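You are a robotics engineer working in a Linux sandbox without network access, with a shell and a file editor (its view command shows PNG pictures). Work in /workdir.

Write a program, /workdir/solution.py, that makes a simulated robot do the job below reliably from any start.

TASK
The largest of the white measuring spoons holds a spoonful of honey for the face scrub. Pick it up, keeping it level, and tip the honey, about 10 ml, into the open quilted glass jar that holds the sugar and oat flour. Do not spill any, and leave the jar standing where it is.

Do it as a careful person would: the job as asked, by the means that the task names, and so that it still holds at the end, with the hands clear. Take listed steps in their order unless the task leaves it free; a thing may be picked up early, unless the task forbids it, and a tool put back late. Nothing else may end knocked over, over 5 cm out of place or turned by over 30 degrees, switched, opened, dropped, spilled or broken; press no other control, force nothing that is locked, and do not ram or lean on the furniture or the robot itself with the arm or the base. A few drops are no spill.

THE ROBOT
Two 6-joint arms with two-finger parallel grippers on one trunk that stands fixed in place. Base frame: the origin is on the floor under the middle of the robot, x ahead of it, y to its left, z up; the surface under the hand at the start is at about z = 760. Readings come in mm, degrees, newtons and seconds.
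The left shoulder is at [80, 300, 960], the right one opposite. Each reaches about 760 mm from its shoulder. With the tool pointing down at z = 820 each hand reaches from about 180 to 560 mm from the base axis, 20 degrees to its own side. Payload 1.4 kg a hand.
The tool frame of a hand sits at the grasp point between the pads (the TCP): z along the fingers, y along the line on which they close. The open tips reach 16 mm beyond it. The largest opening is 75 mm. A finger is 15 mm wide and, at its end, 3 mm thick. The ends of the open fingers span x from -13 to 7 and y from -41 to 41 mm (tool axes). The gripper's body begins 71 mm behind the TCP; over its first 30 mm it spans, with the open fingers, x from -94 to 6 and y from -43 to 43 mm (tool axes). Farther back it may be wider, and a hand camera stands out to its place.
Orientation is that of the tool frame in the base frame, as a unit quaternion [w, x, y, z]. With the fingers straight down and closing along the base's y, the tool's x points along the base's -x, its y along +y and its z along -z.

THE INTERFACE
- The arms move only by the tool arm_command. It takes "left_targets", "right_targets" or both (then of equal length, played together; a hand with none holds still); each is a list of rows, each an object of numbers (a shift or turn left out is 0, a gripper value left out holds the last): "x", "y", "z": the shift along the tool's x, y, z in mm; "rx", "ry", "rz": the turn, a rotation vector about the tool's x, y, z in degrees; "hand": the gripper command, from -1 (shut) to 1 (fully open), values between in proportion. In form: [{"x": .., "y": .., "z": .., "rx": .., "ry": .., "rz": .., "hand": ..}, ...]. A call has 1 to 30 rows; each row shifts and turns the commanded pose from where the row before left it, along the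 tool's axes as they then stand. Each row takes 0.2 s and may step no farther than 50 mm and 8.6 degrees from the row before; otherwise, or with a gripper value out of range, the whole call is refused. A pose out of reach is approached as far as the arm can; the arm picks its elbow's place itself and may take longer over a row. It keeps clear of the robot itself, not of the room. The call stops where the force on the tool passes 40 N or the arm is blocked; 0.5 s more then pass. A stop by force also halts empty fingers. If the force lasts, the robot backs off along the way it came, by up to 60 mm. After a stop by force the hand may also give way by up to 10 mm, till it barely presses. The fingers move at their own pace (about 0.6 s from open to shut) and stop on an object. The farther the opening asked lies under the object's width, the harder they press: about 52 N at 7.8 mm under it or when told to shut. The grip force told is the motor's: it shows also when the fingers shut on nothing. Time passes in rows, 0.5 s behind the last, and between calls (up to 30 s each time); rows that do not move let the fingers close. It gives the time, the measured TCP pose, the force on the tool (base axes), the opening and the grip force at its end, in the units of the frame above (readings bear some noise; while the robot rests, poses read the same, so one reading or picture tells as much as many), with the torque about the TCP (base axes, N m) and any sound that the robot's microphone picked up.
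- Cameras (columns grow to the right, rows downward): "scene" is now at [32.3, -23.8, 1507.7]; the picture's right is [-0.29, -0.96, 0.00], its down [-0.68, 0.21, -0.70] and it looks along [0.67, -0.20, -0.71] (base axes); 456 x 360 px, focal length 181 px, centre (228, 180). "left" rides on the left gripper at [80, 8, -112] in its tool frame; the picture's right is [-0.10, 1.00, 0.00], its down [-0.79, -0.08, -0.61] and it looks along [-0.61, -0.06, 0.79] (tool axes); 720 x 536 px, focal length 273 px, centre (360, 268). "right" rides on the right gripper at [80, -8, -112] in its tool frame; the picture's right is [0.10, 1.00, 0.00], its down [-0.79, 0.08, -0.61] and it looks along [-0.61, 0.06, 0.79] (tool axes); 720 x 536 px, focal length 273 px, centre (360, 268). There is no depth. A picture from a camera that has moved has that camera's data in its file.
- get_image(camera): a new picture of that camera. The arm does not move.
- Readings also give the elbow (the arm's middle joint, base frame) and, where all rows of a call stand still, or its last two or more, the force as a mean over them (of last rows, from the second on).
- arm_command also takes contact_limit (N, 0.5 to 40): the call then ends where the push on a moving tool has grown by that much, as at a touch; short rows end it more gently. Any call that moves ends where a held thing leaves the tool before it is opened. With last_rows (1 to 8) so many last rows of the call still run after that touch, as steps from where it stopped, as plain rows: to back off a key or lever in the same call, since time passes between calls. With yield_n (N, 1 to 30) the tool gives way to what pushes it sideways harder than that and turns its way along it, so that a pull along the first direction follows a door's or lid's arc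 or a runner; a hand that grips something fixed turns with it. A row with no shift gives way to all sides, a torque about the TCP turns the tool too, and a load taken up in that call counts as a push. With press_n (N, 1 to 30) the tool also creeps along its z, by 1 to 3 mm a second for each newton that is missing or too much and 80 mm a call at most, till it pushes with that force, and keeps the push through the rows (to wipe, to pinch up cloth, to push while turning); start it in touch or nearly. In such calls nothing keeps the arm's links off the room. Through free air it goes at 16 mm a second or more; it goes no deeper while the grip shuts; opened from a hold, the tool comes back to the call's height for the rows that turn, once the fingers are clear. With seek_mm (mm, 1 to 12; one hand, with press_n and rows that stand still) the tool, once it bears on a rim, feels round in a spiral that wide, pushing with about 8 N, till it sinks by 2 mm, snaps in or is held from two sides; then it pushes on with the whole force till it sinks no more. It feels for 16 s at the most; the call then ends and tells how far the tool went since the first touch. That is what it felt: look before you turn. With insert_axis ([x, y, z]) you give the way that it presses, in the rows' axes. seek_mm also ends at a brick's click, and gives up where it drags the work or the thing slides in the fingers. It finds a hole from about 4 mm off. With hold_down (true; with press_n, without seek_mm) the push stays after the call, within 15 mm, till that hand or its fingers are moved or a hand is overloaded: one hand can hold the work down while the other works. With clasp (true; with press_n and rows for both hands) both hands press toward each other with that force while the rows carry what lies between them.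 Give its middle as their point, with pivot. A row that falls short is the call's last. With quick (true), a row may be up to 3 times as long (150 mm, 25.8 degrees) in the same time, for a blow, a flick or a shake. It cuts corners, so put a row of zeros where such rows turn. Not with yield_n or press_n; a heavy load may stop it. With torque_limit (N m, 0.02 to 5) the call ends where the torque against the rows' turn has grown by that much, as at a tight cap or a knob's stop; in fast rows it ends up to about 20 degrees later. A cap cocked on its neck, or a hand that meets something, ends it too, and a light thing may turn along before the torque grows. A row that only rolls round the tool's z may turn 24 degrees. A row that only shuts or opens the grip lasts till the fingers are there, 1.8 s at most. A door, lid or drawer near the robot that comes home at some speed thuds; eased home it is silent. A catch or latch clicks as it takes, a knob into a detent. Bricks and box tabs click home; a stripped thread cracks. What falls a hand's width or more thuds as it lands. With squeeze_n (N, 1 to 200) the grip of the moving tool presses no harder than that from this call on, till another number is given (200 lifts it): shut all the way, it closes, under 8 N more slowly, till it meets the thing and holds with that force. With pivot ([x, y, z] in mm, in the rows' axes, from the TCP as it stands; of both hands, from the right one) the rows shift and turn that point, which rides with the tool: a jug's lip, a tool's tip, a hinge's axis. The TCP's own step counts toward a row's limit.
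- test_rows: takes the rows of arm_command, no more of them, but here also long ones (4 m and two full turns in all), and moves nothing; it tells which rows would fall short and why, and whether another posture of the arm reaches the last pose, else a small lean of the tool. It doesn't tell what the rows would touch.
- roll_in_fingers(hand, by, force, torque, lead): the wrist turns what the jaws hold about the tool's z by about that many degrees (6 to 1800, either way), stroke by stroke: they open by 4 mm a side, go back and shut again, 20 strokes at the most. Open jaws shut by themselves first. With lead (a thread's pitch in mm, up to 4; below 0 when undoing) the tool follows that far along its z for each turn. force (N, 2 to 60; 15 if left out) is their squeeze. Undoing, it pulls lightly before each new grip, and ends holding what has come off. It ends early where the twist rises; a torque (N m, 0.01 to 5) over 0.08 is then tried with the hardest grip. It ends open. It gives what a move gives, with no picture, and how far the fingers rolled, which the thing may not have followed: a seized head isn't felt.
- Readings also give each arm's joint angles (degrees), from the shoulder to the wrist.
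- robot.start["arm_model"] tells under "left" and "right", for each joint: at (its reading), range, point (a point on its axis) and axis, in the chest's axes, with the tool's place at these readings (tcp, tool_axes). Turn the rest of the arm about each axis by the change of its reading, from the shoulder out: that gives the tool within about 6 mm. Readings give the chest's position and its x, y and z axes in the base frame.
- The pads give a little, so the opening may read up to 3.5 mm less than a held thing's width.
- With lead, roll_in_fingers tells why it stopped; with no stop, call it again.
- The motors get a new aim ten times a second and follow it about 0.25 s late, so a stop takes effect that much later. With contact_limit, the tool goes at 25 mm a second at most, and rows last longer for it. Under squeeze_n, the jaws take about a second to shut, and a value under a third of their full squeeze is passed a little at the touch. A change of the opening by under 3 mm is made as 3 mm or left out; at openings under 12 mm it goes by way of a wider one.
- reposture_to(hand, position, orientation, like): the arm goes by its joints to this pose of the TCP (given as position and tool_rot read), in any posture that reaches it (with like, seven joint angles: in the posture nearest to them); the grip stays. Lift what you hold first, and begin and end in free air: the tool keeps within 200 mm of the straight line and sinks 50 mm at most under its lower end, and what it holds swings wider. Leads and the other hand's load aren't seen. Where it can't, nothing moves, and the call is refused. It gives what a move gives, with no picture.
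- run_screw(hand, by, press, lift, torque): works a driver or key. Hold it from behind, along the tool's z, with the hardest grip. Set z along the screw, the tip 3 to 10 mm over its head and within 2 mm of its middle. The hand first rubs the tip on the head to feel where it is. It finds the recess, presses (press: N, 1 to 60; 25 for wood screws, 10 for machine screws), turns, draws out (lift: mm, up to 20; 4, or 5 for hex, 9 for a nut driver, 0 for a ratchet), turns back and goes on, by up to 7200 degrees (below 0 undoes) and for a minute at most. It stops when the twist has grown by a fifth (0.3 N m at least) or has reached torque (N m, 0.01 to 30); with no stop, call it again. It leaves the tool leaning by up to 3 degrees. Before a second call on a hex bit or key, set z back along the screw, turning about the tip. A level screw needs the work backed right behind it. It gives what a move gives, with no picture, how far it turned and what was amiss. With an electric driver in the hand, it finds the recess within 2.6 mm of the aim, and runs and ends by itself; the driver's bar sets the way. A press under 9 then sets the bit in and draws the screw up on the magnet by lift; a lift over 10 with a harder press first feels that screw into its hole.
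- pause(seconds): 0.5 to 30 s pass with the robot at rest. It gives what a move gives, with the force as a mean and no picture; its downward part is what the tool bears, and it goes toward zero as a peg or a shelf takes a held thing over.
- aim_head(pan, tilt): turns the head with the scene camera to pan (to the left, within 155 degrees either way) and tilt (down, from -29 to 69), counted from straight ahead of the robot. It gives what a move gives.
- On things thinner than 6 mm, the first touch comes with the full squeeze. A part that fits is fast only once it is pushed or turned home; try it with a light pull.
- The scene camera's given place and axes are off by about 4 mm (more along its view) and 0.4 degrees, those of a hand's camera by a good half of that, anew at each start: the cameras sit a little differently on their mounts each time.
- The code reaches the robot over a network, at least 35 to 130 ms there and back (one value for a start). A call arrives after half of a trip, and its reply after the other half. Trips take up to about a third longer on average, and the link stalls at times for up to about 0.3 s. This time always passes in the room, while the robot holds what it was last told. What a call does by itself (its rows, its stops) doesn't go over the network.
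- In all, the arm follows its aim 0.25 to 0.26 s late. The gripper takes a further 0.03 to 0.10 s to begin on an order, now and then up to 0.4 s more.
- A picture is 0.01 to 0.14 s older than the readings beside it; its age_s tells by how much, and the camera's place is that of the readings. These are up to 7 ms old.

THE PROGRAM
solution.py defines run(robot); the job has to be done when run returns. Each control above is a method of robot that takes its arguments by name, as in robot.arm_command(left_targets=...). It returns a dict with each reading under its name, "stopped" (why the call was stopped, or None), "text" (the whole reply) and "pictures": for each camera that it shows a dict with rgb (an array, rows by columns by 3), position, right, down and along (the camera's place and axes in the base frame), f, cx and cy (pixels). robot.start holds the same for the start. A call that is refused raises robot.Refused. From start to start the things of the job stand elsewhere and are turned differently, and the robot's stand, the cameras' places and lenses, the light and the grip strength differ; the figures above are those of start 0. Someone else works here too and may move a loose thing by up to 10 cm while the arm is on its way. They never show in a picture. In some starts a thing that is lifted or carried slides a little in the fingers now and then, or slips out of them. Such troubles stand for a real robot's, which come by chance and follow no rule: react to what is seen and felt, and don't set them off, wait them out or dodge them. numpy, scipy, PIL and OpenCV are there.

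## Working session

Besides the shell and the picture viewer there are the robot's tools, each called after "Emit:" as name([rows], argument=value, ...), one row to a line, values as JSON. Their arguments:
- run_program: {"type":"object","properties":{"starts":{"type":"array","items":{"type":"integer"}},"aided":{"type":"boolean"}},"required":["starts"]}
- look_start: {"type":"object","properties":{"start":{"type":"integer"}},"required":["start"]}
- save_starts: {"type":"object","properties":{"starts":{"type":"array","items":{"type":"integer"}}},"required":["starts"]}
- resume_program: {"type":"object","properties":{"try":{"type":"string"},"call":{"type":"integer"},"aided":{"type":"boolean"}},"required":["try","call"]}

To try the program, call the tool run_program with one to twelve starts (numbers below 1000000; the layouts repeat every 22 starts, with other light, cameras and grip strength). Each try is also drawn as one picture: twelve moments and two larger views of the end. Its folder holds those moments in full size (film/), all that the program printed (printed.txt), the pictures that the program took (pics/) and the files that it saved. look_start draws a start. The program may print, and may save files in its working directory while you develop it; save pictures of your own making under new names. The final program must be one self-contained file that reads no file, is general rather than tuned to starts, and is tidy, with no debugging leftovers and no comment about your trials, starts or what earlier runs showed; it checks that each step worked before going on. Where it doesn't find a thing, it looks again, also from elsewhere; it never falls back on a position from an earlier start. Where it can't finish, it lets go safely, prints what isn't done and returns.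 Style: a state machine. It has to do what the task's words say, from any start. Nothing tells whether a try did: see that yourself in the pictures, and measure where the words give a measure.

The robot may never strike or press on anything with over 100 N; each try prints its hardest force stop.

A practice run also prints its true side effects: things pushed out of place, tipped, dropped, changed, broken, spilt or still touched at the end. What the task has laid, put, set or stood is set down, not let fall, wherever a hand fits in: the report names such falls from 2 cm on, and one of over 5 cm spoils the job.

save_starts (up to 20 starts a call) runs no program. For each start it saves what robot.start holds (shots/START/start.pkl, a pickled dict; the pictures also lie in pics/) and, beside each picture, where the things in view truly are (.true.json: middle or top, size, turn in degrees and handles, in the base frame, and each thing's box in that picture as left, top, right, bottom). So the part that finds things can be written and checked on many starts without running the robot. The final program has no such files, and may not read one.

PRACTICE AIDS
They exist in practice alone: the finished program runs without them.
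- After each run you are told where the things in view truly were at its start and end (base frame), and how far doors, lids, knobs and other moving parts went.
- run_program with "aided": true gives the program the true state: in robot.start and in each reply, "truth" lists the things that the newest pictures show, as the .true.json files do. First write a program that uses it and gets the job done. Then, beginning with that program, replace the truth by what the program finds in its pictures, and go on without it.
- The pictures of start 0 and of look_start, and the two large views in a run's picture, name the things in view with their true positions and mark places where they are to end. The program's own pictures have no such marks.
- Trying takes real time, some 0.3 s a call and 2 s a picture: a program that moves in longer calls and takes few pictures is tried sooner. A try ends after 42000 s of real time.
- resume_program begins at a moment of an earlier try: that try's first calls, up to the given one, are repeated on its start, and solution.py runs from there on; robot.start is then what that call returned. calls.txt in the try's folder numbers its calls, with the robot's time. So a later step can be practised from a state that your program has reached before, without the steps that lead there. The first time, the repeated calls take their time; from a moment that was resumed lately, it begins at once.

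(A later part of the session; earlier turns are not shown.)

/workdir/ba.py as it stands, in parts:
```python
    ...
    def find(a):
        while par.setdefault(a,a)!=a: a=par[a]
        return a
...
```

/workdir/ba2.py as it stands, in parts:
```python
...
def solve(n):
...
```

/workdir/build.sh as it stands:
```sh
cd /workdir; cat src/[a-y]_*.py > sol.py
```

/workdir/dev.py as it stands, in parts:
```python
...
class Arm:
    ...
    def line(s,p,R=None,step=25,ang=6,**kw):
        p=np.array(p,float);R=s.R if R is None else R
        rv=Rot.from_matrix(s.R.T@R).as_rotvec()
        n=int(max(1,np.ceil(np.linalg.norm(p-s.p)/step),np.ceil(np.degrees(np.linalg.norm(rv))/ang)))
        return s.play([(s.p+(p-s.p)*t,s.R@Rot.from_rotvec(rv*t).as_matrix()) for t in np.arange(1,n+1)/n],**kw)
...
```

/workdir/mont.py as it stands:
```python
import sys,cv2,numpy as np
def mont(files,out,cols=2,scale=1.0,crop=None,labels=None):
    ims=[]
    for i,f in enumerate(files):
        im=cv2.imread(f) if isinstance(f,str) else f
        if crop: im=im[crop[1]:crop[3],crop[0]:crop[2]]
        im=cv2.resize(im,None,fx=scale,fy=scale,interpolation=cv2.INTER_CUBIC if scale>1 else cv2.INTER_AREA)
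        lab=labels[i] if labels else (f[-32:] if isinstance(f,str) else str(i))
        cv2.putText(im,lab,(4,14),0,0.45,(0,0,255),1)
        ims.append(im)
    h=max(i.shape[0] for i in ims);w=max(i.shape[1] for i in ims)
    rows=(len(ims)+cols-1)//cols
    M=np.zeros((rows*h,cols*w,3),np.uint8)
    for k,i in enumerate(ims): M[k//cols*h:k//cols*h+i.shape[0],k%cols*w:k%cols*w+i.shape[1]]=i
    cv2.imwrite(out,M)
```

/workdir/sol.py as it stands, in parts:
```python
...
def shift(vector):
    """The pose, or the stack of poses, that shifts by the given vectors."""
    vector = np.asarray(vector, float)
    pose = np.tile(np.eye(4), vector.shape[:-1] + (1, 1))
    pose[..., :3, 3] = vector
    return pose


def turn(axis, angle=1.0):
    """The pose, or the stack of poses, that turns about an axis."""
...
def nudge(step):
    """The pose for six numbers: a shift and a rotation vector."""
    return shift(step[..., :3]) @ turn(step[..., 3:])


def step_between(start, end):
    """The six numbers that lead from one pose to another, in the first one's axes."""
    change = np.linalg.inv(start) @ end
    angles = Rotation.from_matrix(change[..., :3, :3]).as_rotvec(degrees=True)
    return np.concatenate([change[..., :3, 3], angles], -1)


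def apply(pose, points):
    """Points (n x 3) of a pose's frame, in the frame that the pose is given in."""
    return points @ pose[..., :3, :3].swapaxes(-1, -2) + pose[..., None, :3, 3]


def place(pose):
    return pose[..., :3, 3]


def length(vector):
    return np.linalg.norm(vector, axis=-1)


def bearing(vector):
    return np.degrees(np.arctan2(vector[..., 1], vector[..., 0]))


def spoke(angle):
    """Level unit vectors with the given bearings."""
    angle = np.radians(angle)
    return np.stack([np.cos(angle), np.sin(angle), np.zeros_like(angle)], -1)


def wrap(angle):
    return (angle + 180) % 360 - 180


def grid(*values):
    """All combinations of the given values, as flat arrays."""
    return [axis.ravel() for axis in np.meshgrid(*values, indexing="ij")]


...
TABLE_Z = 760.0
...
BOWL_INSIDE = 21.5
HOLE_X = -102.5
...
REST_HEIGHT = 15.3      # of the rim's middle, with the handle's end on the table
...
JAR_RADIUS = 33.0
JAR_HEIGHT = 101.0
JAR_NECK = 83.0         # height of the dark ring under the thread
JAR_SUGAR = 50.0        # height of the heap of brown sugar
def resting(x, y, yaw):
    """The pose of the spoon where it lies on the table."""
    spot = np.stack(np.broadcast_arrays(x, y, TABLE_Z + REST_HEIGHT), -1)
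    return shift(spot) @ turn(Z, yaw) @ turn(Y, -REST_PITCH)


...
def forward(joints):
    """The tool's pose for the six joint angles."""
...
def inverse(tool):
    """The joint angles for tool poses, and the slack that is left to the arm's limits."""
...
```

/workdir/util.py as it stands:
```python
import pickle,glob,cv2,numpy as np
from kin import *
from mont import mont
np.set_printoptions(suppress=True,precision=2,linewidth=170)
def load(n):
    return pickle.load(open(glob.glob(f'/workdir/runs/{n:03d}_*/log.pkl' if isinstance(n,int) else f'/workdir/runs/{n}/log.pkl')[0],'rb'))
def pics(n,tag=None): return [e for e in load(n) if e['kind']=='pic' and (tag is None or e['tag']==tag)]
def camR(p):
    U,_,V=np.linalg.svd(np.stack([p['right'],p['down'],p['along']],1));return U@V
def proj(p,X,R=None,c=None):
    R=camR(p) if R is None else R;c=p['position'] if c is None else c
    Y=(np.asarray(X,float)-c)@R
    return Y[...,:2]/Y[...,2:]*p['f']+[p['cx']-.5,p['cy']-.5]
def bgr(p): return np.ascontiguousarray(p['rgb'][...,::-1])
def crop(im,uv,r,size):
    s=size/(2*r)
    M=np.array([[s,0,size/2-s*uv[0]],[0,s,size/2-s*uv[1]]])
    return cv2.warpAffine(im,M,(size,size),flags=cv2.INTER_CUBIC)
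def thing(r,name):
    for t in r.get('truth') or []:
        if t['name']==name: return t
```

View /workdir/v/a.png

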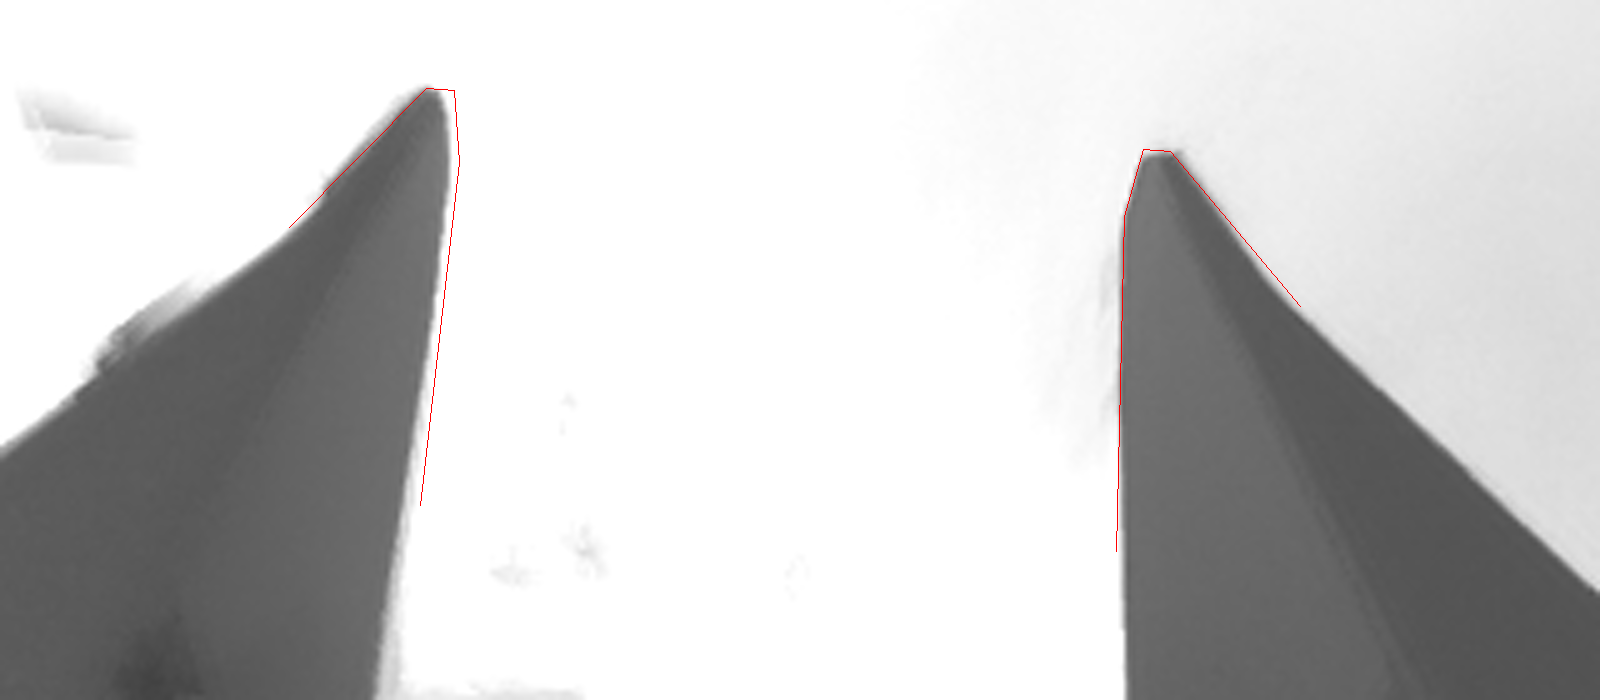

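```bash
cd /workdir && cat > src/c_vision.py <<'EOF'
# --------------------------------------------------------------------------
# What the things look like
# --------------------------------------------------------------------------
EDGE, LINE = 0, 1


class Outline:
    """Points on a thing, each with a tangent, where a picture shows an edge or a dark line.

    An edge is brighter on the right of its tangent than on the left.
    """

    def __init__(self, kind, *strokes):
        self.kind = kind
        self.points = np.vstack([(stroke[1:] + stroke[:-1]) / 2 for stroke in strokes])
        tangents = np.vstack([np.diff(stroke, axis=0) for stroke in strokes])
        self.ahead = self.points + tangents / length(tangents)[:, None]


def circle(middle, radius, count, start=0, end=360):
    return middle + radius * spoke(np.linspace(start, end, count + 1))


def finger_outline(gap):
    """The outline of both fingertips, as the hand's camera sees them."""
    corners = np.array([[-30, 0.6, -12], [-5, 0.5, 16], [4, 0.6, 16], [4, 3, 16], [5, 8.7, -12]])
    corners = corners + gap / 2 * Y
    stroke = np.stack([np.interp([0, 0.25, 0.5, 0.75, 1, 2, 3, 3.25, 3.5, 3.75, 4],
                                 np.arange(5), column) for column in corners.T], -1)
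    return Outline(EDGE, stroke[::-1], stroke * [1, -1, 1])


HONEY_EDGE = circle(-0.5 * Z, BOWL_INSIDE, 24)
HANDLE_EDGES = (np.linspace([-26, 9.6, 0], [-100, 11, 0], 11),
                circle(-100 * X, 11, 5, 90, 270),
                np.linspace([-100, -11, 0], [-26, -9.6, 0], 11))
HONEY = Outline(EDGE, HONEY_EDGE)
SPOON = Outline(EDGE, HONEY_EDGE, *HANDLE_EDGES, circle(HOLE_X * X - Z, 2.3, 10))
JAR = Outline(LINE, circle(100.5 * Z, 32, 36), circle(JAR_NECK * Z, JAR_RADIUS, 36))

FINGER_HULL = np.array([[4, 0, 16], [-5, 0, 16], [4, 3, 16], [-70, 0, -62], [7, 0, -72],
                        [7, 24, -58], [7, 24, -72]])
PALM_HULL = np.array([[x, y, z] for x, y, z in zip(*grid([-95, 8], [-44, 44], [-62, -95]))])


class Picture:
    """A picture from the hand's camera, with the joint readings that belong to it."""

    def __init__(self, shot, joints, gap):
        self.joints, self.gap = joints, gap
        self.focal, self.centre = shot["f"], np.array([shot["cx"], shot["cy"]]) - 0.5
        rgb = shot["rgb"].astype(np.float32)
        table = np.median(rgb[:len(rgb) // 3].reshape(-1, 3), axis=0)
        red, green, blue = cv2.split(cv2.GaussianBlur(rgb / table, (0, 0), 1.0))
        yellow = np.minimum(red, green)
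        self.amber = (yellow - blue) / (yellow + blue + 0.1)
        self.grey = (red + green + blue) / 3
        down, right = np.gradient(self.grey)
        self.slopes = np.dstack([right, down])
        self.bends = np.dstack([np.gradient(right, axis=1), *np.gradient(down)[::-1]])
        self.open = np.ones_like(self.grey)

    def pixels(self, points):
        """Where points, given in the camera's frame, show."""
        return points[..., :2] / np.maximum(points[..., 2:], 1.0) * self.focal + self.centre

    def hide(self, points):
        """Mark the part of the picture that the hull of these points covers."""
        hull = cv2.convexHull(self.pixels(points).round().astype(np.int32))
        cv2.fillConvexPoly(self.open, hull, 0)
        cv2.polylines(self.open, [hull], True, 0, 5)

    @staticmethod
    def sample(layer, pixels):
        """A layer's values at any number of pixels; zero outside the picture."""
        flat = pixels.reshape(-1, 2).astype(np.float32)
        sheet = np.resize(flat, (len(flat) // 1024 + 1, 1024, 2))
        values = cv2.remap(layer, sheet, None, cv2.INTER_LINEAR).reshape(-1, *layer.shape[2:])
        return values[:len(flat)].reshape(pixels.shape[:-1] + layer.shape[2:])

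    def trace(self, outline, poses):
        """The pixels of an outline at poses in the camera's frame, and its normals there."""
        pixels = self.pixels(apply(poses, outline.points))
        tangents = self.pixels(apply(poses, outline.ahead)) - pixels
        return pixels, tangents[..., ::-1] * [-1, 1] / (length(tangents)[..., None] + 1e-9)

    def contrast(self, kind, pixels, normals):
        """How strong an edge or line is across the normals, and how clean (-1 to 1)."""
        if kind == EDGE:
            slopes = self.sample(self.slopes, pixels)
            strength, whole = (slopes * normals).sum(-1), length(slopes)
        else:
            bends = self.sample(self.bends, pixels) * [1, 2, 1]
            strength = (bends * normals[..., [0, 0, 1]] * normals[..., [0, 1, 1]]).sum(-1)
            whole = length(bends * [1, 0.5 ** 0.5, 1])
        return strength, (strength / np.hypot(whole, 0.005)) ** 3

    def best(self, outline, camera, poses):
        """Of many poses, the one where the outline fits best, and how well (0 to 1)."""
        poses = poses.reshape(-1, 4, 4)
        pixels, normals = self.trace(outline, np.linalg.inv(camera) @ poses)
        shown = self.sample(self.open, pixels)
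        fits = (np.maximum(self.contrast(outline.kind, pixels, normals)[1], -0.2) * shown).sum(-1)
        scores = fits / np.maximum(shown.sum(-1), 0.8 * len(outline.points))
        return poses[scores.argmax()], scores.max()

    def measure(self, outline, pose, reach, masked=True):
        """Where the outline truly runs, within `reach` pixels of where the pose puts it."""
        pixels, normals = self.trace(outline, pose)
        offsets = np.arange(-reach, reach + 0.1, 0.25)
        probes = pixels + offsets[:, None, None] * normals
        strength, clean = self.contrast(outline.kind, probes, normals)
        strength = ndimage.gaussian_filter1d(strength, 2, axis=0, mode="nearest")
        peak = strength.argmax(0), np.arange(len(pixels))
        found = (clean[peak] > 0.5) & (abs(offsets[peak[0]]) < reach)
        if masked:
            found &= self.sample(self.open, probes[peak]) > 0.99
        return probes[peak], normals * found[:, None]


def shifts(reach, step):
    """Level shifts on a square grid."""
    x, y = grid(*[np.arange(-reach, reach + step / 2, step)] * 2)
    return shift(np.stack([x, y, 0 * x], -1))


def along_sight(camera, pose, shares):
    """The pose moved along the line of sight by shares of its distance."""
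    return shift(np.outer(shares, place(pose) - place(camera))) @ pose


def amber_spots(picture, camera, height):
    """The places at a height over the table that show a round amber patch, best first."""
    x, y = np.meshgrid(np.arange(150, 1000, 3.0), np.arange(-650, 450, 3.0))
    points = np.dstack([x, y, np.full_like(x, TABLE_Z + height)])
    pixels = picture.pixels(apply(np.linalg.inv(camera), points))
    amber = picture.sample(np.clip(picture.amber, 0, 0.2) * picture.open, pixels)
    patch = cv2.GaussianBlur(amber, (0, 0), 3.5) - cv2.GaussianBlur(amber, (0, 0), 9)
    peaks = (patch == ndimage.maximum_filter(patch, 15)) & (patch > 0.015)
    return points[peaks][np.argsort(-patch[peaks])[:5]]


def find_spoon(picture, camera):
    """The spoon with the honey where it lies on the table: its pose and a score."""
    finds = [(None, 0.0)]
    for x, y, _ in amber_spots(picture, camera, REST_HEIGHT):
        pose, score = picture.best(HONEY, camera, shifts(9, 1.5) @ resting(x, y, 0))
        if score < 0.4:
            continue
        turned = resting(*place(pose)[:2], np.arange(0, 360, 1.5))
        pose, score = picture.best(SPOON, camera, shifts(1, 1)[:, None] @ turned)
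        for span in (1.0, 0.3):
            nearer = along_sight(camera, pose, np.linspace(-0.08, 0.08, 13) * span)
            poses = nearer[:, None] @ turn(Z, np.linspace(-2, 2, 7) * span)
            pose, score = picture.best(SPOON, camera, shifts(span, span)[:, None, None] @ poses)
        finds.append((pose, score))
    return max(finds, key=lambda find: find[1])


def find_jar(picture, camera):
    """The open jar with the heap of sugar in it: the pose of its foot and a score."""
    finds = [(None, 0.0)]
    for spot in amber_spots(picture, camera, JAR_SUGAR):
        mouth = shift(spot + (JAR_HEIGHT - JAR_SUGAR) * Z)
        for reach, step, span in ((18, 2, 0.04), (3, 0.75, 0.04), (1, 0.5, 0.015)):
            nearer = along_sight(camera, mouth, [-span, 0, span]) @ shift(-JAR_HEIGHT * Z)
            pose, score = picture.best(JAR, camera, shifts(reach, step)[:, None] @ nearer)
            mouth = pose @ shift(JAR_HEIGHT * Z)
        finds.append((pose, score))
    return max(finds, key=lambda find: find[1])


EOF
cat > t3.py <<'EOF'
from util import pickle,cv2,np,camR,mont,pics,bgr,crop,thing
from sol import *
import time,sys
MOUNT=nudge(np.array([79.31,-7.87,-111.94,-30.57,-27.69,81.11]))
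def mk(e):
    p=e['pic'];C=shift(p['position']);C[:3,:3]=camR(p);gap=e.get('gap') or e['r']['right_finger_gap']
    P=Picture(p,None,gap);Mi=np.linalg.inv(MOUNT)
    for sg in (1,-1): P.hide(apply(Mi,(FINGER_HULL+gap/2*Y)*[1,sg,1]))
    P.hide(apply(Mi,PALM_HULL))
    return P,C
if __name__=='__main__':
  for n in sys.argv[1:]:
    o=[];t0=time.time();E=pics(n);sp=thing(E[0],'large measuring spoon') or thing(E[3],'large measuring spoon');jr=thing(E[0],'quilted glass jar') or thing(E[3],'quilted glass jar')
    B=np.array(sp['centre'])+43.5*spoke(sp['yaw'])
    for e in E[1:]:
        P,C=mk(e);a,sa=find_spoon(P,C);b,sb=find_jar(P,C)
        o.append('%.2f%s %.2f%s'%(sa,'?' if a is None or length((place(a)-B)[:2])>35 or abs(wrap(bearing(a[:3,0])-sp['yaw']))>8 else ' ',sb,'?' if b is None or length((place(b)-jr['centre'])[:2])>35 else ' '))
    print(n,'|'.join(o),'%.1fs'%(time.time()-t0))
EOF
sh build.sh; python3 t3.py $(for i in $(seq 0 11); do echo 008_start$i; done) 007_start1 007_start4 007_start13 007_start21
```

```text
008_start0 0.58? 0.69 |0.72? 0.63 |0.78  0.77 |0.72  0.65 |0.78  0.56  1.6s
008_start1 0.73  0.63 |0.70  0.58 |0.77  0.23?|0.62? 0.61 |0.80  0.40  1.5s
008_start2 0.83  0.66 |0.71  0.69 |0.79  0.77 |0.61? 0.60 |0.77  0.52  1.6s
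008_start3 0.69  0.62 |0.74? 0.73 |0.77  0.64 |0.59? 0.65 |0.76  0.29  1.5s
008_start4 0.59? 0.82 |0.61? 0.71 |0.73? 0.72 |0.72? 0.79 |0.66? 0.27  1.5s
008_start5 0.69  0.73 |0.65  0.74 |0.63  0.71 |0.73  0.72 |0.67  0.48  1.5s
008_start6 0.65  0.61 |0.59  0.72 |0.70  0.31?|0.48? 0.71 |0.65  0.17? 1.2s
008_start7 0.76  0.31?|0.75  0.80 |0.77  0.21?|0.60? 0.73 |0.76  0.37  1.5s
008_start8 0.67  0.57 |0.71  0.69 |0.74  0.49 |0.48? 0.62 |0.76  0.40  1.5s
008_start9 0.75  0.68 |0.73  0.73 |0.72  0.70 |0.73  0.80 |0.73  0.51  1.3s
008_start10 0.69  0.78 |0.69  0.70 |0.71  0.53 |0.55? 0.71 |0.80  0.14? 1.1s
008_start11 0.63? 0.68 |0.69  0.65 |0.74  0.31?|0.47? 0.69 |0.73  0.16? 1.2s
007_start1 0.57  0.30?|0.64? 0.47 |0.74  0.51 |0.66? 0.54 |0.72  0.47 |0.61? 0.42?|0.71  0.40?|0.68  0.54 |0.57? 0.62 |0.63  0.27?|0.51? 0.53 |0.50? 0.40 |0.72  0.61 |0.64  0.56 |0.66  0.50 |0.61? 0.49 |0.70  0.52 |0.68  0.54 |0.60? 0.60 |0.70? 0.34 |0.74  0.27?|0.58? 0.26?|0.55? 0.36?|0.47? 0.46  7.8s
007_start4 0.59? 0.19?|0.70? 0.68 |0.68? 0.66 |0.69? 0.62 |0.64? 0.77 |0.66? 0.77 |0.69? 0.44 |0.63? 0.61 |0.71? 0.55 |0.63? 0.72 |0.57? 0.53 |0.63? 0.32?|0.61? 0.57 |0.61? 0.31?|0.62? 0.68 |0.58? 0.66 |0.50? 0.13?|0.53? 0.51 |0.53? 0.47 |0.59? 0.41 |0.61? 0.45?|0.44? 0.44  6.5s
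007_start13 0.53? 0.44 |0.66? 0.65 |0.64? 0.58 |0.47? 0.48 |0.47? 0.39 |0.62? 0.36 |0.50? 0.56 |0.52? 0.70 |0.56? 0.58 |0.69  0.18?|0.65? 0.61 |0.50? 0.56 |0.48? 0.69 |0.52? 0.14?|0.71  0.44 |0.62  0.12?|0.67? 0.13?|0.36? 0.72 |0.60? 0.13?|0.65  0.61 |0.60? 0.30?|0.56? 0.27?|0.52? 0.21?|0.46? 0.40  6.2s
007_start21 0.53? 0.50 |0.74  0.50 |0.79  0.54 |0.57  0.45?|0.44? 0.57 |0.73  0.38 |0.72  0.55 |0.80  0.59 |0.64  0.32?|0.82  0.42?|0.70  0.54 |0.56? 0.69 |0.71  0.48?|0.76  0.41?|0.68  0.51 |0.75  0.41?|0.68? 0.38 |0.74  0.35 |0.75  0.71 |0.76  0.73 |0.73  0.34?|0.58  0.36?|0.52  0.14?|0.50? 0.37  7.3s
```

```bash
cd /workdir && cat > t4.py <<'EOF'
from t3 import *
ims=[];L=[]
for a in sys.argv[1:]:
    n,k=a.split(':');e=pics(n.replace('s','_start'))[int(k)];P,C=mk(e);im=cv2.resize(bgr(e['pic']),None,fx=2,fy=2)
    lab=a
    for f,O,col in ((find_spoon,SPOON,(0,0,255)),(find_jar,JAR,(255,0,0))):
        pose,s=f(P,C);lab+=' %.2f'%s
        if pose is not None:
            for uv in P.trace(O,np.linalg.inv(C)@pose)[0]: cv2.circle(im,tuple((uv*2+.5).round().astype(int)),2,col,-1)
    ims.append(im[:700,240:1200]);L.append(lab)
mont(ims,'v/a.png',3,.55,labels=L)
EOF
python3 t4.py 008s0:1 008s0:2 008s4:1 008s1:4 007s13:2 007s4:4 007s21:4 007s21:13 008s7:1
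```

```text
(no output)
```

View /workdir/v/a.png

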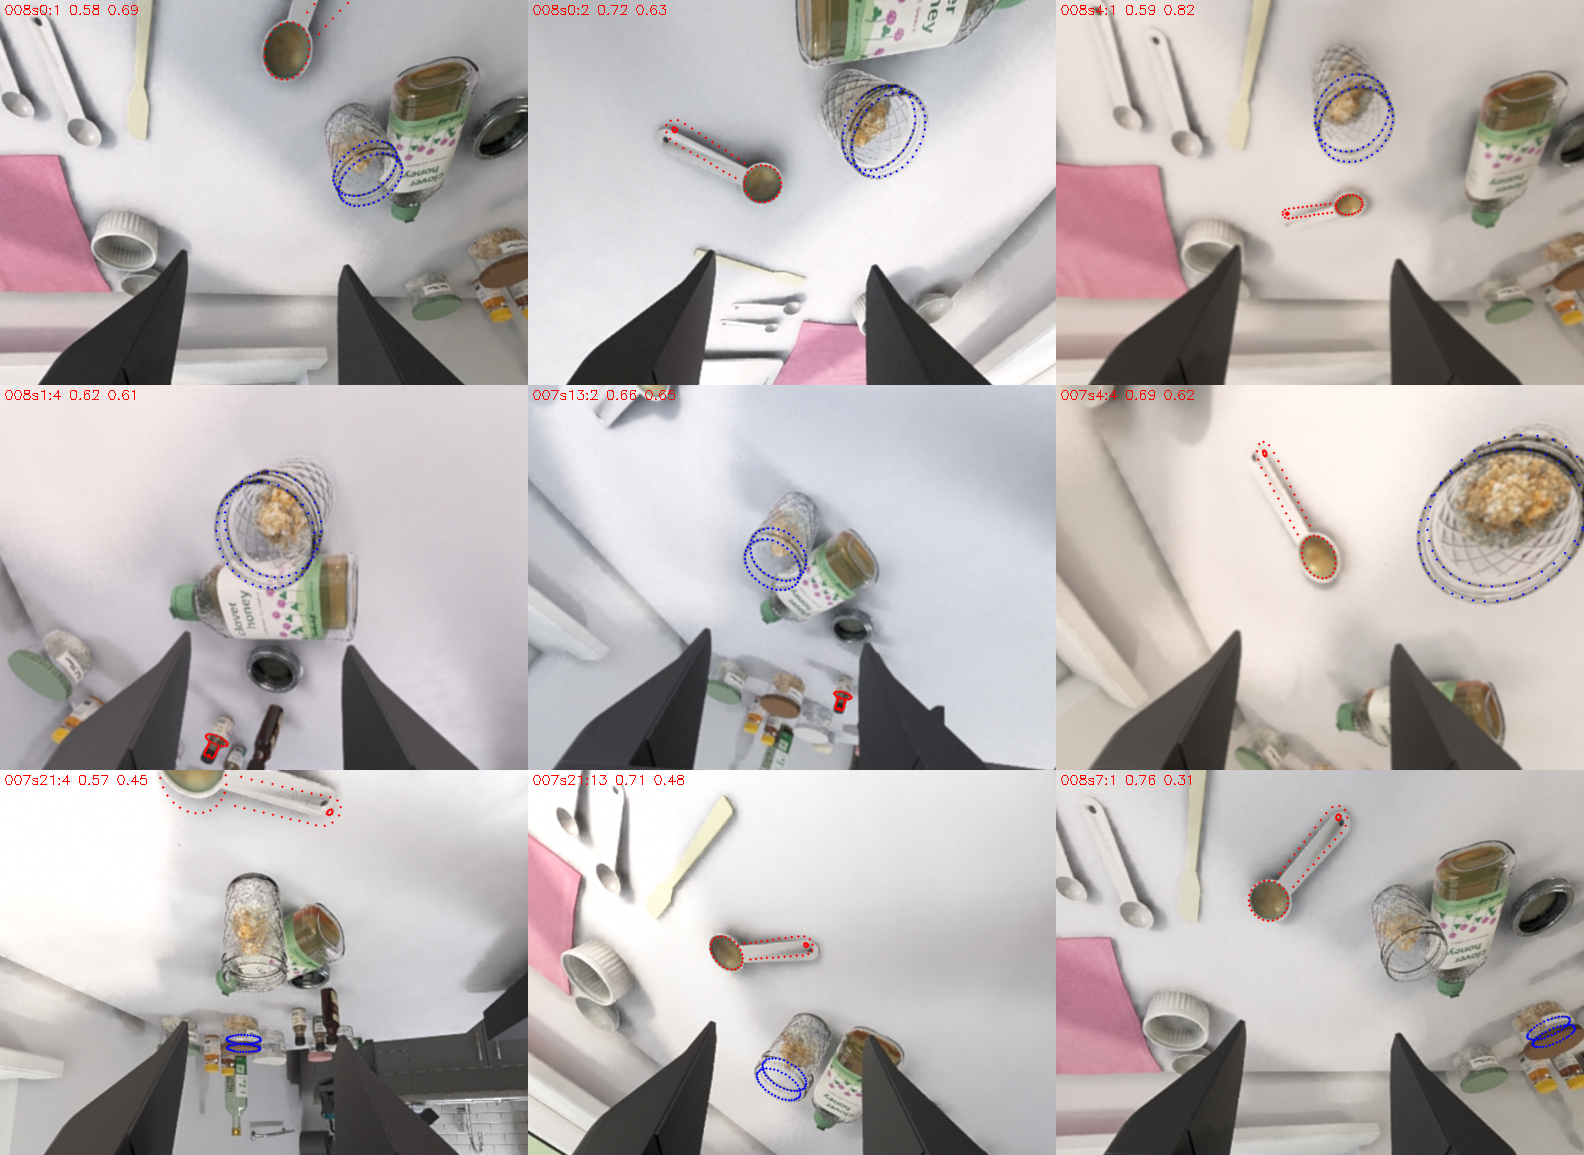

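```bash
cd /workdir && python3 - <<'EOF'
s=open('src/c_vision.py').read()
s=s.replace("""HANDLE_EDGES = (np.linspace([-26, 9.6, 0], [-100, 11, 0], 11),
                circle(-100 * X, 11, 5, 90, 270),
                np.linspace([-100, -11, 0], [-26, -9.6, 0], 11))""","""HANDLE_EDGES = (np.linspace([-26, -9.6, 0], [-100, -11, 0], 11),
                circle(-100 * X, 11, 5, 270, 90),
                np.linspace([-100, 11, 0], [-26, 9.6, 0], 11))""")
s=s.replace("down, right = np.gradient(self.grey)","down, right = np.gradient(self.grey - cv2.GaussianBlur(self.grey, (0, 0), 3.0))")
s=s.replace("""    pixels = picture.pixels(apply(np.linalg.inv(camera), points))
    amber = picture.sample(np.clip(picture.amber, 0, 0.2) * picture.open, pixels)
    patch = cv2.GaussianBlur(amber, (0, 0), 3.5) - cv2.GaussianBlur(amber, (0, 0), 9)
    peaks = (patch == ndimage.maximum_filter(patch, 15)) & (patch > 0.015)
    return points[peaks][np.argsort(-patch[peaks])[:5]]""","""    pixels = picture.pixels(apply(np.linalg.inv(camera), points))
    amber = picture.sample(np.clip(picture.amber, 0, 0.15) * picture.open, pixels)
    patch = cv2.GaussianBlur(amber, (0, 0), 3) - cv2.GaussianBlur(amber, (0, 0), 7)
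    sight = place(camera) - points
    near = length(sight) < np.minimum(650, 3 * sight[..., 2])
    peaks = (patch == ndimage.maximum_filter(patch, 11)) & (patch > 0.01) & near
    return points[peaks][np.argsort(-patch[peaks])[:10]]""")
open('src/c_vision.py','w').write(s)
EOF
sed -i 's/>35/>45/g' t3.py
sh build.sh; python3 t3.py $(for i in $(seq 0 11); do echo 008_start$i; done) 007_start1 007_start4 007_start13 007_start21
```

```text
008_start0 0.56  0.68 |0.91  0.59 |0.93  0.75 |0.94  0.61 |0.97  0.55  2.2s
008_start1 0.70  0.62 |0.73  0.51 |0.89  0.62 |0.45? 0.56 |0.83  0.39  1.7s
008_start2 0.97  0.65 |0.92  0.67 |0.97  0.76 |0.44? 0.55 |0.95  0.50  2.1s
008_start3 0.81  0.61 |0.79  0.70 |0.93  0.63 |0.46? 0.61 |0.82  0.29  1.8s
008_start4 0.78  0.79 |0.86  0.68 |0.88  0.70 |0.85  0.75 |0.88  0.22  1.6s
008_start5 0.87  0.72 |0.91  0.71 |0.83  0.65 |0.77  0.70 |0.94  0.49  1.6s
008_start6 0.83  0.62 |0.87  0.70 |0.84  0.61 |0.44? 0.64 |0.91  0.14? 1.4s
008_start7 0.98  0.70 |0.94  0.78 |0.93  0.63 |0.54? 0.69 |0.96  0.36  2.0s
008_start8 0.72  0.55 |0.74  0.66 |0.92  0.48 |0.48? 0.57 |0.88  0.38  2.0s
008_start9 0.85  0.66 |0.92  0.69 |0.92  0.69 |0.94  0.75 |0.96  0.50  1.8s
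008_start10 0.53? 0.77 |0.77  0.63 |0.75  0.52 |0.47? 0.68 |0.90  0.12? 1.4s
008_start11 0.74  0.67 |0.95  0.63 |0.87  0.47 |0.39? 0.65 |0.84  0.16? 1.4s
007_start1 0.40  0.26 |0.40? 0.44 |0.76  0.50 |0.46? 0.54 |0.74  0.44 |0.64  0.27?|0.59  0.60 |0.36? 0.53 |0.40? 0.61 |0.55  0.40?|0.64  0.49 |0.54? 0.44 |0.68  0.59 |0.56  0.51 |0.62  0.46 |0.50? 0.48 |0.71  0.52 |0.53? 0.51 |0.52  0.59 |0.00? 0.32 |0.64  0.24 |0.62  0.24 |0.35? 0.14?|0.40? 0.44  6.8s
007_start4 0.62  0.64 |0.88  0.64 |0.91  0.61 |0.89  0.55 |0.78  0.75 |0.81  0.73 |0.72  0.44 |0.68  0.59 |0.79  0.49 |0.75  0.61 |0.51  0.50 |0.73  0.32?|0.69  0.55 |0.50? 0.14?|0.71  0.65 |0.72  0.63 |0.00? 0.14?|0.61  0.48 |0.57  0.45 |0.58  0.38 |0.66  0.14?|0.23? 0.33  6.3s
007_start13 0.46? 0.44 |0.45? 0.65 |0.37? 0.57 |0.45? 0.48 |0.38? 0.38 |0.64  0.33 |0.39? 0.53 |0.50? 0.69 |0.50? 0.57 |0.86  0.12?|0.72? 0.60 |0.50? 0.55 |0.61? 0.67 |0.50? 0.13?|0.82  0.41 |0.54? 0.26?|0.67? 0.15?|0.48? 0.67 |0.76  0.17?|0.59? 0.58 |0.49? 0.11 |0.50  0.13?|0.49  0.10?|0.41? 0.37  5.9s
007_start21 0.42? 0.50 |0.95  0.49 |0.96  0.54 |0.41? 0.42 |0.41? 0.57 |0.86  0.37 |0.90  0.54 |0.97  0.58 |0.77  0.34?|0.61  0.41 |0.92  0.53 |0.48? 0.67 |0.96  0.48?|0.89  0.41 |0.75  0.51 |0.91  0.40 |0.93  0.39 |0.97  0.38 |0.97  0.69 |0.96  0.71 |0.59  0.36?|0.40  0.11?|0.49  0.06?|0.37? 0.37  7.9s
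```

```bash
cd /workdir && python3 t4.py 008s10:1 007s13:11 007s13:13 007s13:17 007s1:2 007s1:8 007s1:24 007s21:24 008s7:4
```

```text
(no output)
```

View /workdir/v/a.png

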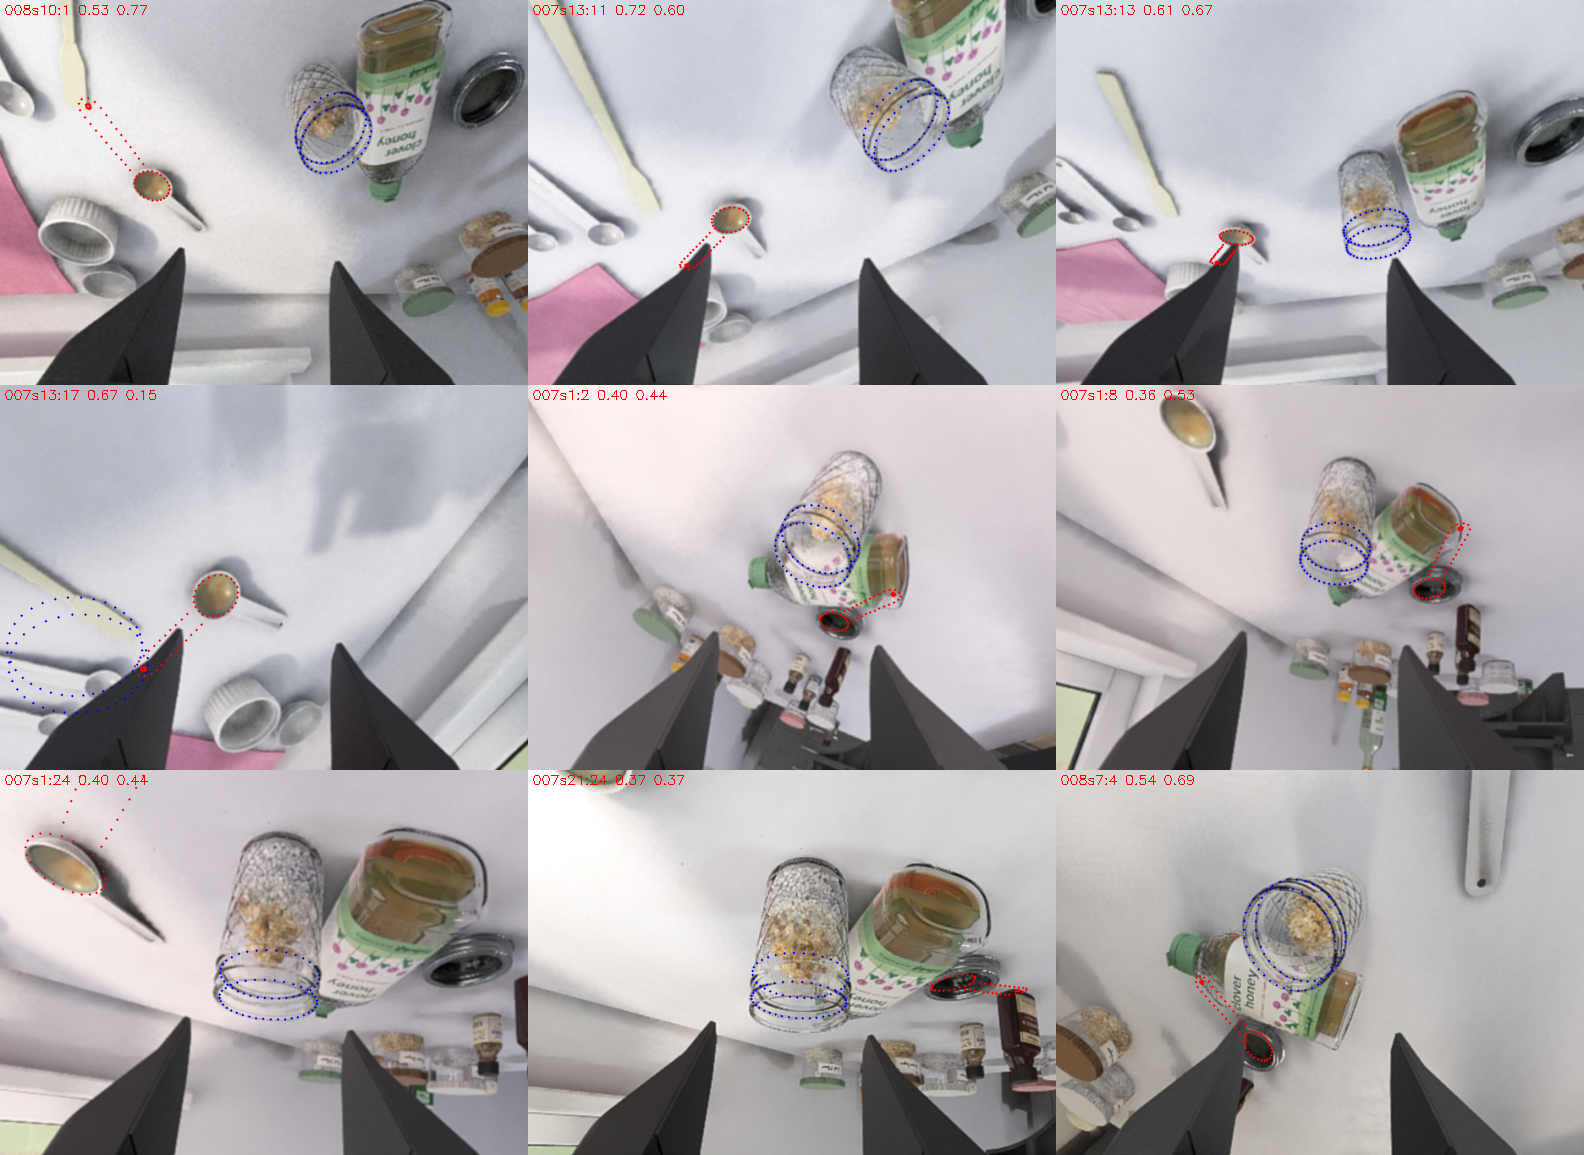

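```bash
cd /workdir && cat > src/d_belief.py <<'EOF'
# --------------------------------------------------------------------------
# What the robot believes: its own errors and the places of the things
# --------------------------------------------------------------------------
OFFSETS, MOUNT, WOBBLE = slice(0, 6), slice(6, 12), slice(12, 18)
SPOON_SPOT, JAR_SPOT = slice(18, 21), slice(21, 23)
DOUBT = np.array([0.8, 0.5, 0.5, 1.8, 1.8, 1.8,     # each joint's true angle less its reading
                  2.0, 2.0, 2.0, 0.3, 0.3, 0.3,     # the camera on its mount
                  0.4, 0.4, 0.8, 0.1, 0.1, 0.1,     # what differs from picture to picture
                  100, 100, 45,                     # the spoon's x, y and yaw
                  100, 100])                        # the jar's x and y


class Belief:
    """A Kalman filter that is fed with the outlines seen in the pictures."""

    def __init__(self, mount):
        self.mount = mount
        self.state = np.zeros(len(DOUBT))
        self.spread = np.diag(DOUBT ** 2)

    def forget(self, part, value=0):
        self.state[part] = value
        self.spread[part] = self.spread[:, part] = 0
        self.spread[part, part] = np.diag(DOUBT[part] ** 2)

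    def lens(self, state):
        """The camera's pose in the tool's frame."""
        return self.mount @ nudge(state[..., MOUNT] + state[..., WOBBLE])

    def camera(self, picture, state):
        return forward(picture.joints + state[..., OFFSETS]) @ self.lens(state)

    @staticmethod
    def spoon(state):
        return resting(*np.moveaxis(state[..., SPOON_SPOT], -1, 0))

    @staticmethod
    def jar(state):
        return shift(np.insert(state[..., JAR_SPOT], 2, TABLE_Z, -1))

    def fit(self, picture, outline, seen_pose, guess, reaches, masked=True):
        """The state that also explains this outline, its spread, and how surprising it is."""
        self.forget(WOBBLE)
        state, prior = self.state.copy(), np.linalg.inv(self.spread)
        probes = 1e-3 * np.eye(len(state) + 1, len(state), -1)
        for reach in reaches:
            pixels, normals = picture.measure(outline, guess, reach, masked)
            for tolerance in (100, 100, 2, 1, 0.7):
                expected = picture.pixels(apply(seen_pose(state + probes), outline.points))
                misses = ((expected - pixels) * normals).sum(-1)
                slopes = (misses[1:] - misses[0]) / 1e-3
                weighted = slopes / (1 + (misses[0] / tolerance) ** 2)
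                information = prior + weighted @ slopes.T
                pull = weighted @ misses[0] + prior @ (state - self.state)
                state = state - np.linalg.solve(information, pull)
            guess = seen_pose(state)
        change = state - self.state
        return state, np.linalg.inv(information), np.sqrt(change @ prior @ change)

    def see_fingers(self, picture):
        """Learn from the fingertips how the camera sits on its mount."""
        def seen_pose(state):
            return np.linalg.inv(self.lens(state))

        self.state, self.spread, _ = self.fit(picture, finger_outline(picture.gap), seen_pose,
                                              seen_pose(self.state), (10, 5, 2.5), masked=False)

    def see(self, picture, outline, pose_of, part, found):
        """Take in a thing found at a pose. Tell whether it is where it was believed to be."""
        def seen_pose(state):
            return np.linalg.inv(self.camera(picture, state)) @ pose_of(state)

        guess = np.linalg.inv(self.camera(picture, self.state)) @ found
        step = step_between(pose_of(self.state), found)
        stayed = length(step[:3]) < 50 and length(step[3:]) < 15
        if stayed:
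            state, spread, surprise = self.fit(picture, outline, seen_pose, guess, (2.5, 2))
            stayed = surprise < 5
            self.surprise = surprise  # DEV
        if not stayed:
            spot = [*place(found)[:2], bearing(found[:3, 0])]
            self.forget(part, spot[:part.stop - part.start])
            state, spread, _ = self.fit(picture, outline, seen_pose, guess, (2.5, 2))
        self.state, self.spread = state, spread
        return stayed


EOF
sed -i 's/cv2.polylines(self.open, \[hull\], True, 0, 5)/cv2.polylines(self.open, [hull], True, 0, 15)/' src/c_vision.py
sed -i 's/^MOUNT=/MNT=/; s/inv(MOUNT)/inv(MNT)/; s/Picture(p,None,gap)/Picture(p,inverse(C@np.linalg.inv(MNT))[0],gap)/' t3.py
cat > t5.py <<'EOF'
from t3 import *
np.set_printoptions(suppress=True,precision=1,linewidth=200)
def mount_of(e):
    C=shift(e['pic']['position']);C[:3,:3]=camR(e['pic'])
    if 'joints' in e: T=forward(e['joints'])
    else: T=shift(e['r']['right_position']);T[:3,:3]=Rotation.from_quat(np.roll(e['r']['right_tool_rot'],-1)).as_matrix()
    return np.linalg.inv(T)@C
def runit(n,say=True):
    E=pics(n);sp=thing(E[0],'large measuring spoon') or thing(E[3],'large measuring spoon');jr=thing(E[0],'quilted glass jar') or thing(E[3],'quilted glass jar')
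    B=np.array(sp['centre'])+43.5*spoke(sp['yaw']);b=Belief(mount_of(E[0]));o=[];Ps=[]
    for i,e in enumerate(E[1:]):
        P,C=mk(e);P.joints=inverse(C@np.linalg.inv(b.mount))[0];P.e=e;Ps.append(P);P.saw=[]
        if i<3: b.see_fingers(P)
        for f,O,po,part,th in ((find_spoon,SPOON,b.spoon,SPOON_SPOT,.65),(find_jar,JAR,b.jar,JAR_SPOT,.45)):
            pose,s=f(P,b.camera(P,b.state));b.surprise=0
            if s>th: st=b.see(P,O,po,part,pose);o.append(('%.0f' if st else '!%.0f')%b.surprise);P.saw.append(O)
            else: o.append('-')
        o.append(' ')
    if say: print(n,'sp',b.state[SPOON_SPOT][:2]-B[:2],'%.1f'%wrap(b.state[20]-sp['yaw']),'jar',b.state[JAR_SPOT]-jr['centre'][:2],'off',b.state[:6],'m',b.state[6:12],''.join(o))
    return b,Ps
if __name__=='__main__':
    for n in sys.argv[1:]: runit(n)
EOF
sh build.sh; python3 t5.py $(for i in $(seq 0 11); do echo 008_start$i; done) 007_start{1,2,4,9,13,21}
```

```text
008_start0 sp [6.  1.7] 0.5 jar [3.5 2.9] off [-0.1  0.4  0.4 -1.   0.5 -2.6] m [ 0.2 -1.5  2.2 -0.3  0.1 -0.2] -!0 !01 21 12 11 
008_start1 sp [ 2.1 -2.6] -0.3 jar [ 2.3 -2. ] off [ 0.4  0.  -0.  -0.9  1.2 -2. ] m [-0.8  1.2  2.3 -0.2 -0.3  0. ] !0!0 33 11 -2 3- 
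008_start2 sp [ 8.9 -5.5] -1.2 jar [ 8.2 -3.4] off [ 0.2  0.2 -0.  -1.3  2.1 -1.4] m [-0.5  0.5  1.6 -0.4  0.2  0. ] !0!0 11 22 -1 44 
008_start3 sp [-2.1  9.1] 0.1 jar [-1.4  8.6] off [-0.   0.6  0.4 -0.3 -0.9  3.4] m [-2.1 -0.7  2.7 -0.3 -0.  -0. ] !0!0 24 12 -4 5- 
008_start4 sp [-3.9 -2.3] -2.5 jar [-7.5  0.6] off [0.  0.  0.1 1.9 0.7 0. ] m [-0.5  1.4 -0.  -0.2  0.   0.1] !0!0 22 11 11 2- 
008_start5 sp [-8.7 11.1] -0.6 jar [-10.3   9.5] off [-0.3  0.3 -0.1  2.6 -2.3  1. ] m [-2.4 -0.7 -1.1 -0.   0.   0. ] !0!0 21 12 11 1- 
008_start6 sp [ 1.8 -4.1] -1.0 jar [ 1.1 -1.8] off [ 0.   0.1 -0.2  0.   1.1  1.2] m [ 1.1  4.3 -2.3  0.3  0.   0. ] !0!0 33 10 -2 2- 
008_start7 sp [-0.6  3.2] 0.6 jar [-3.7  4.9] off [-0.1  0.3  0.1  0.6 -0.8 -2.4] m [ 0.7  0.3 -3.6 -0.   0.1 -0. ] !0!0 12 21 -1 3- 
008_start8 sp [-6.7 16.1] 0.4 jar [-7.4 17.2] off [ 0.5  0.2 -0.1  0.2 -2.4  2.7] m [ 1.3 -1.9  2.1  0.   0.3  0.1] !0!0 12 12 -2 4- 
008_start9 sp [ 7.1 -5.8] 0.4 jar [ 6.8 -5.2] off [-0.1  0.2 -0.2 -0.4  2.1 -0.6] m [ 2.5 -1.3 -4.2  0.1 -0.1 -0.1] !0!0 22 21 12 22 
008_start10 sp [-5.4  0.1] -0.6 jar [-4.7  3.1] off [-0.2  0.2  0.4  1.8 -0.2 -0.2] m [ 1.   0.3 -4.8 -0.2  0.1  0.1] -!0 !02 22 -2 3- 
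008_start11 sp [ 6.4 22.5] 1.4 jar [ 1.1 24.3] off [ 0.   1.   0.6 -0.5 -2.3 -2.8] m [-0.3 -1.3 -5.5 -0.1  0.6  0.3] -!0 !0!9 2- -4 !5- 
007_start1 sp [ 6.8 -7. ] -0.9 jar [ 6.6 -6.4] off [-0.1 -0.   0.3 -1.4  1.3 -2.2] m [-1.4  0.5  2.  -0.4 -0.1  0.1] -- -- !0- -!0 12 -- 12 11 -2 -- 10 -2 11 -1 -1 -1 22 11 -1 -- -- -- -- -2 
007_start2 sp [ 3.1 -6.3] -1.5 jar [ 4.6 -5.8] off [-0.   0.1  0.3 -0.8  1.7 -1. ] m [-0.4  0.5  1.7 -0.4  0.1  0. ] !0- 1- -!0 23 1- -1 12 11 -2 22 -1 23 -1 31 11 11 2- 12 22 00 -2 -2 
007_start4 sp [-3.3  0.2] -2.4 jar [-7.1  0.2] off [ 0.  -0.   0.6  1.2  0.6 -0.5] m [-0.8  1.4 -0.4 -0.2  0.3  0. ] -!0 !01 11 01 21 23 23 13 11 12 -1 2- 12 2- 11 22 -- 11 -1 -- 1- -2 
007_start9 sp [  4.6 -10. ] -0.8 jar [  5.3 -13.3] off [-0.4 -0.   0.2 -0.1  2.2  0.6] m [ 2.7 -1.3 -5.8  0.  -0.2 -0. ] !0!0 22 21 22 2- 22 21 1- 21 -2 22 12 -1 21 1- -2 11 12 1- 11 -- -1 
007_start13 sp [-6.4  7.8] 0.3 jar [-6.3  8.8] off [ 0.   0.3  0.1  1.1 -1.8  2.5] m [ 3.2  1.3 -1.3 -0.3 -0.2 -0.2] -- -!0 -1 -1 -- !0- -2 21 11 1- 11 01 01 2- 1- 1- 1- -1 1- 23 1- -- -- -2 
007_start21 sp [-7.1  6.9] 0.5 jar [-9.1  7.5] off [ 0.1  0.2  0.3  1.6 -1.9 -1.3] m [ 0.2 -1.5 -2.7  0.1 -0.  -0.1] -!0 !01 10 -1 -2 1- 11 11 1- 12 11 -1 20 11 21 11 21 10 11 12 2- -- -- -1 
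```

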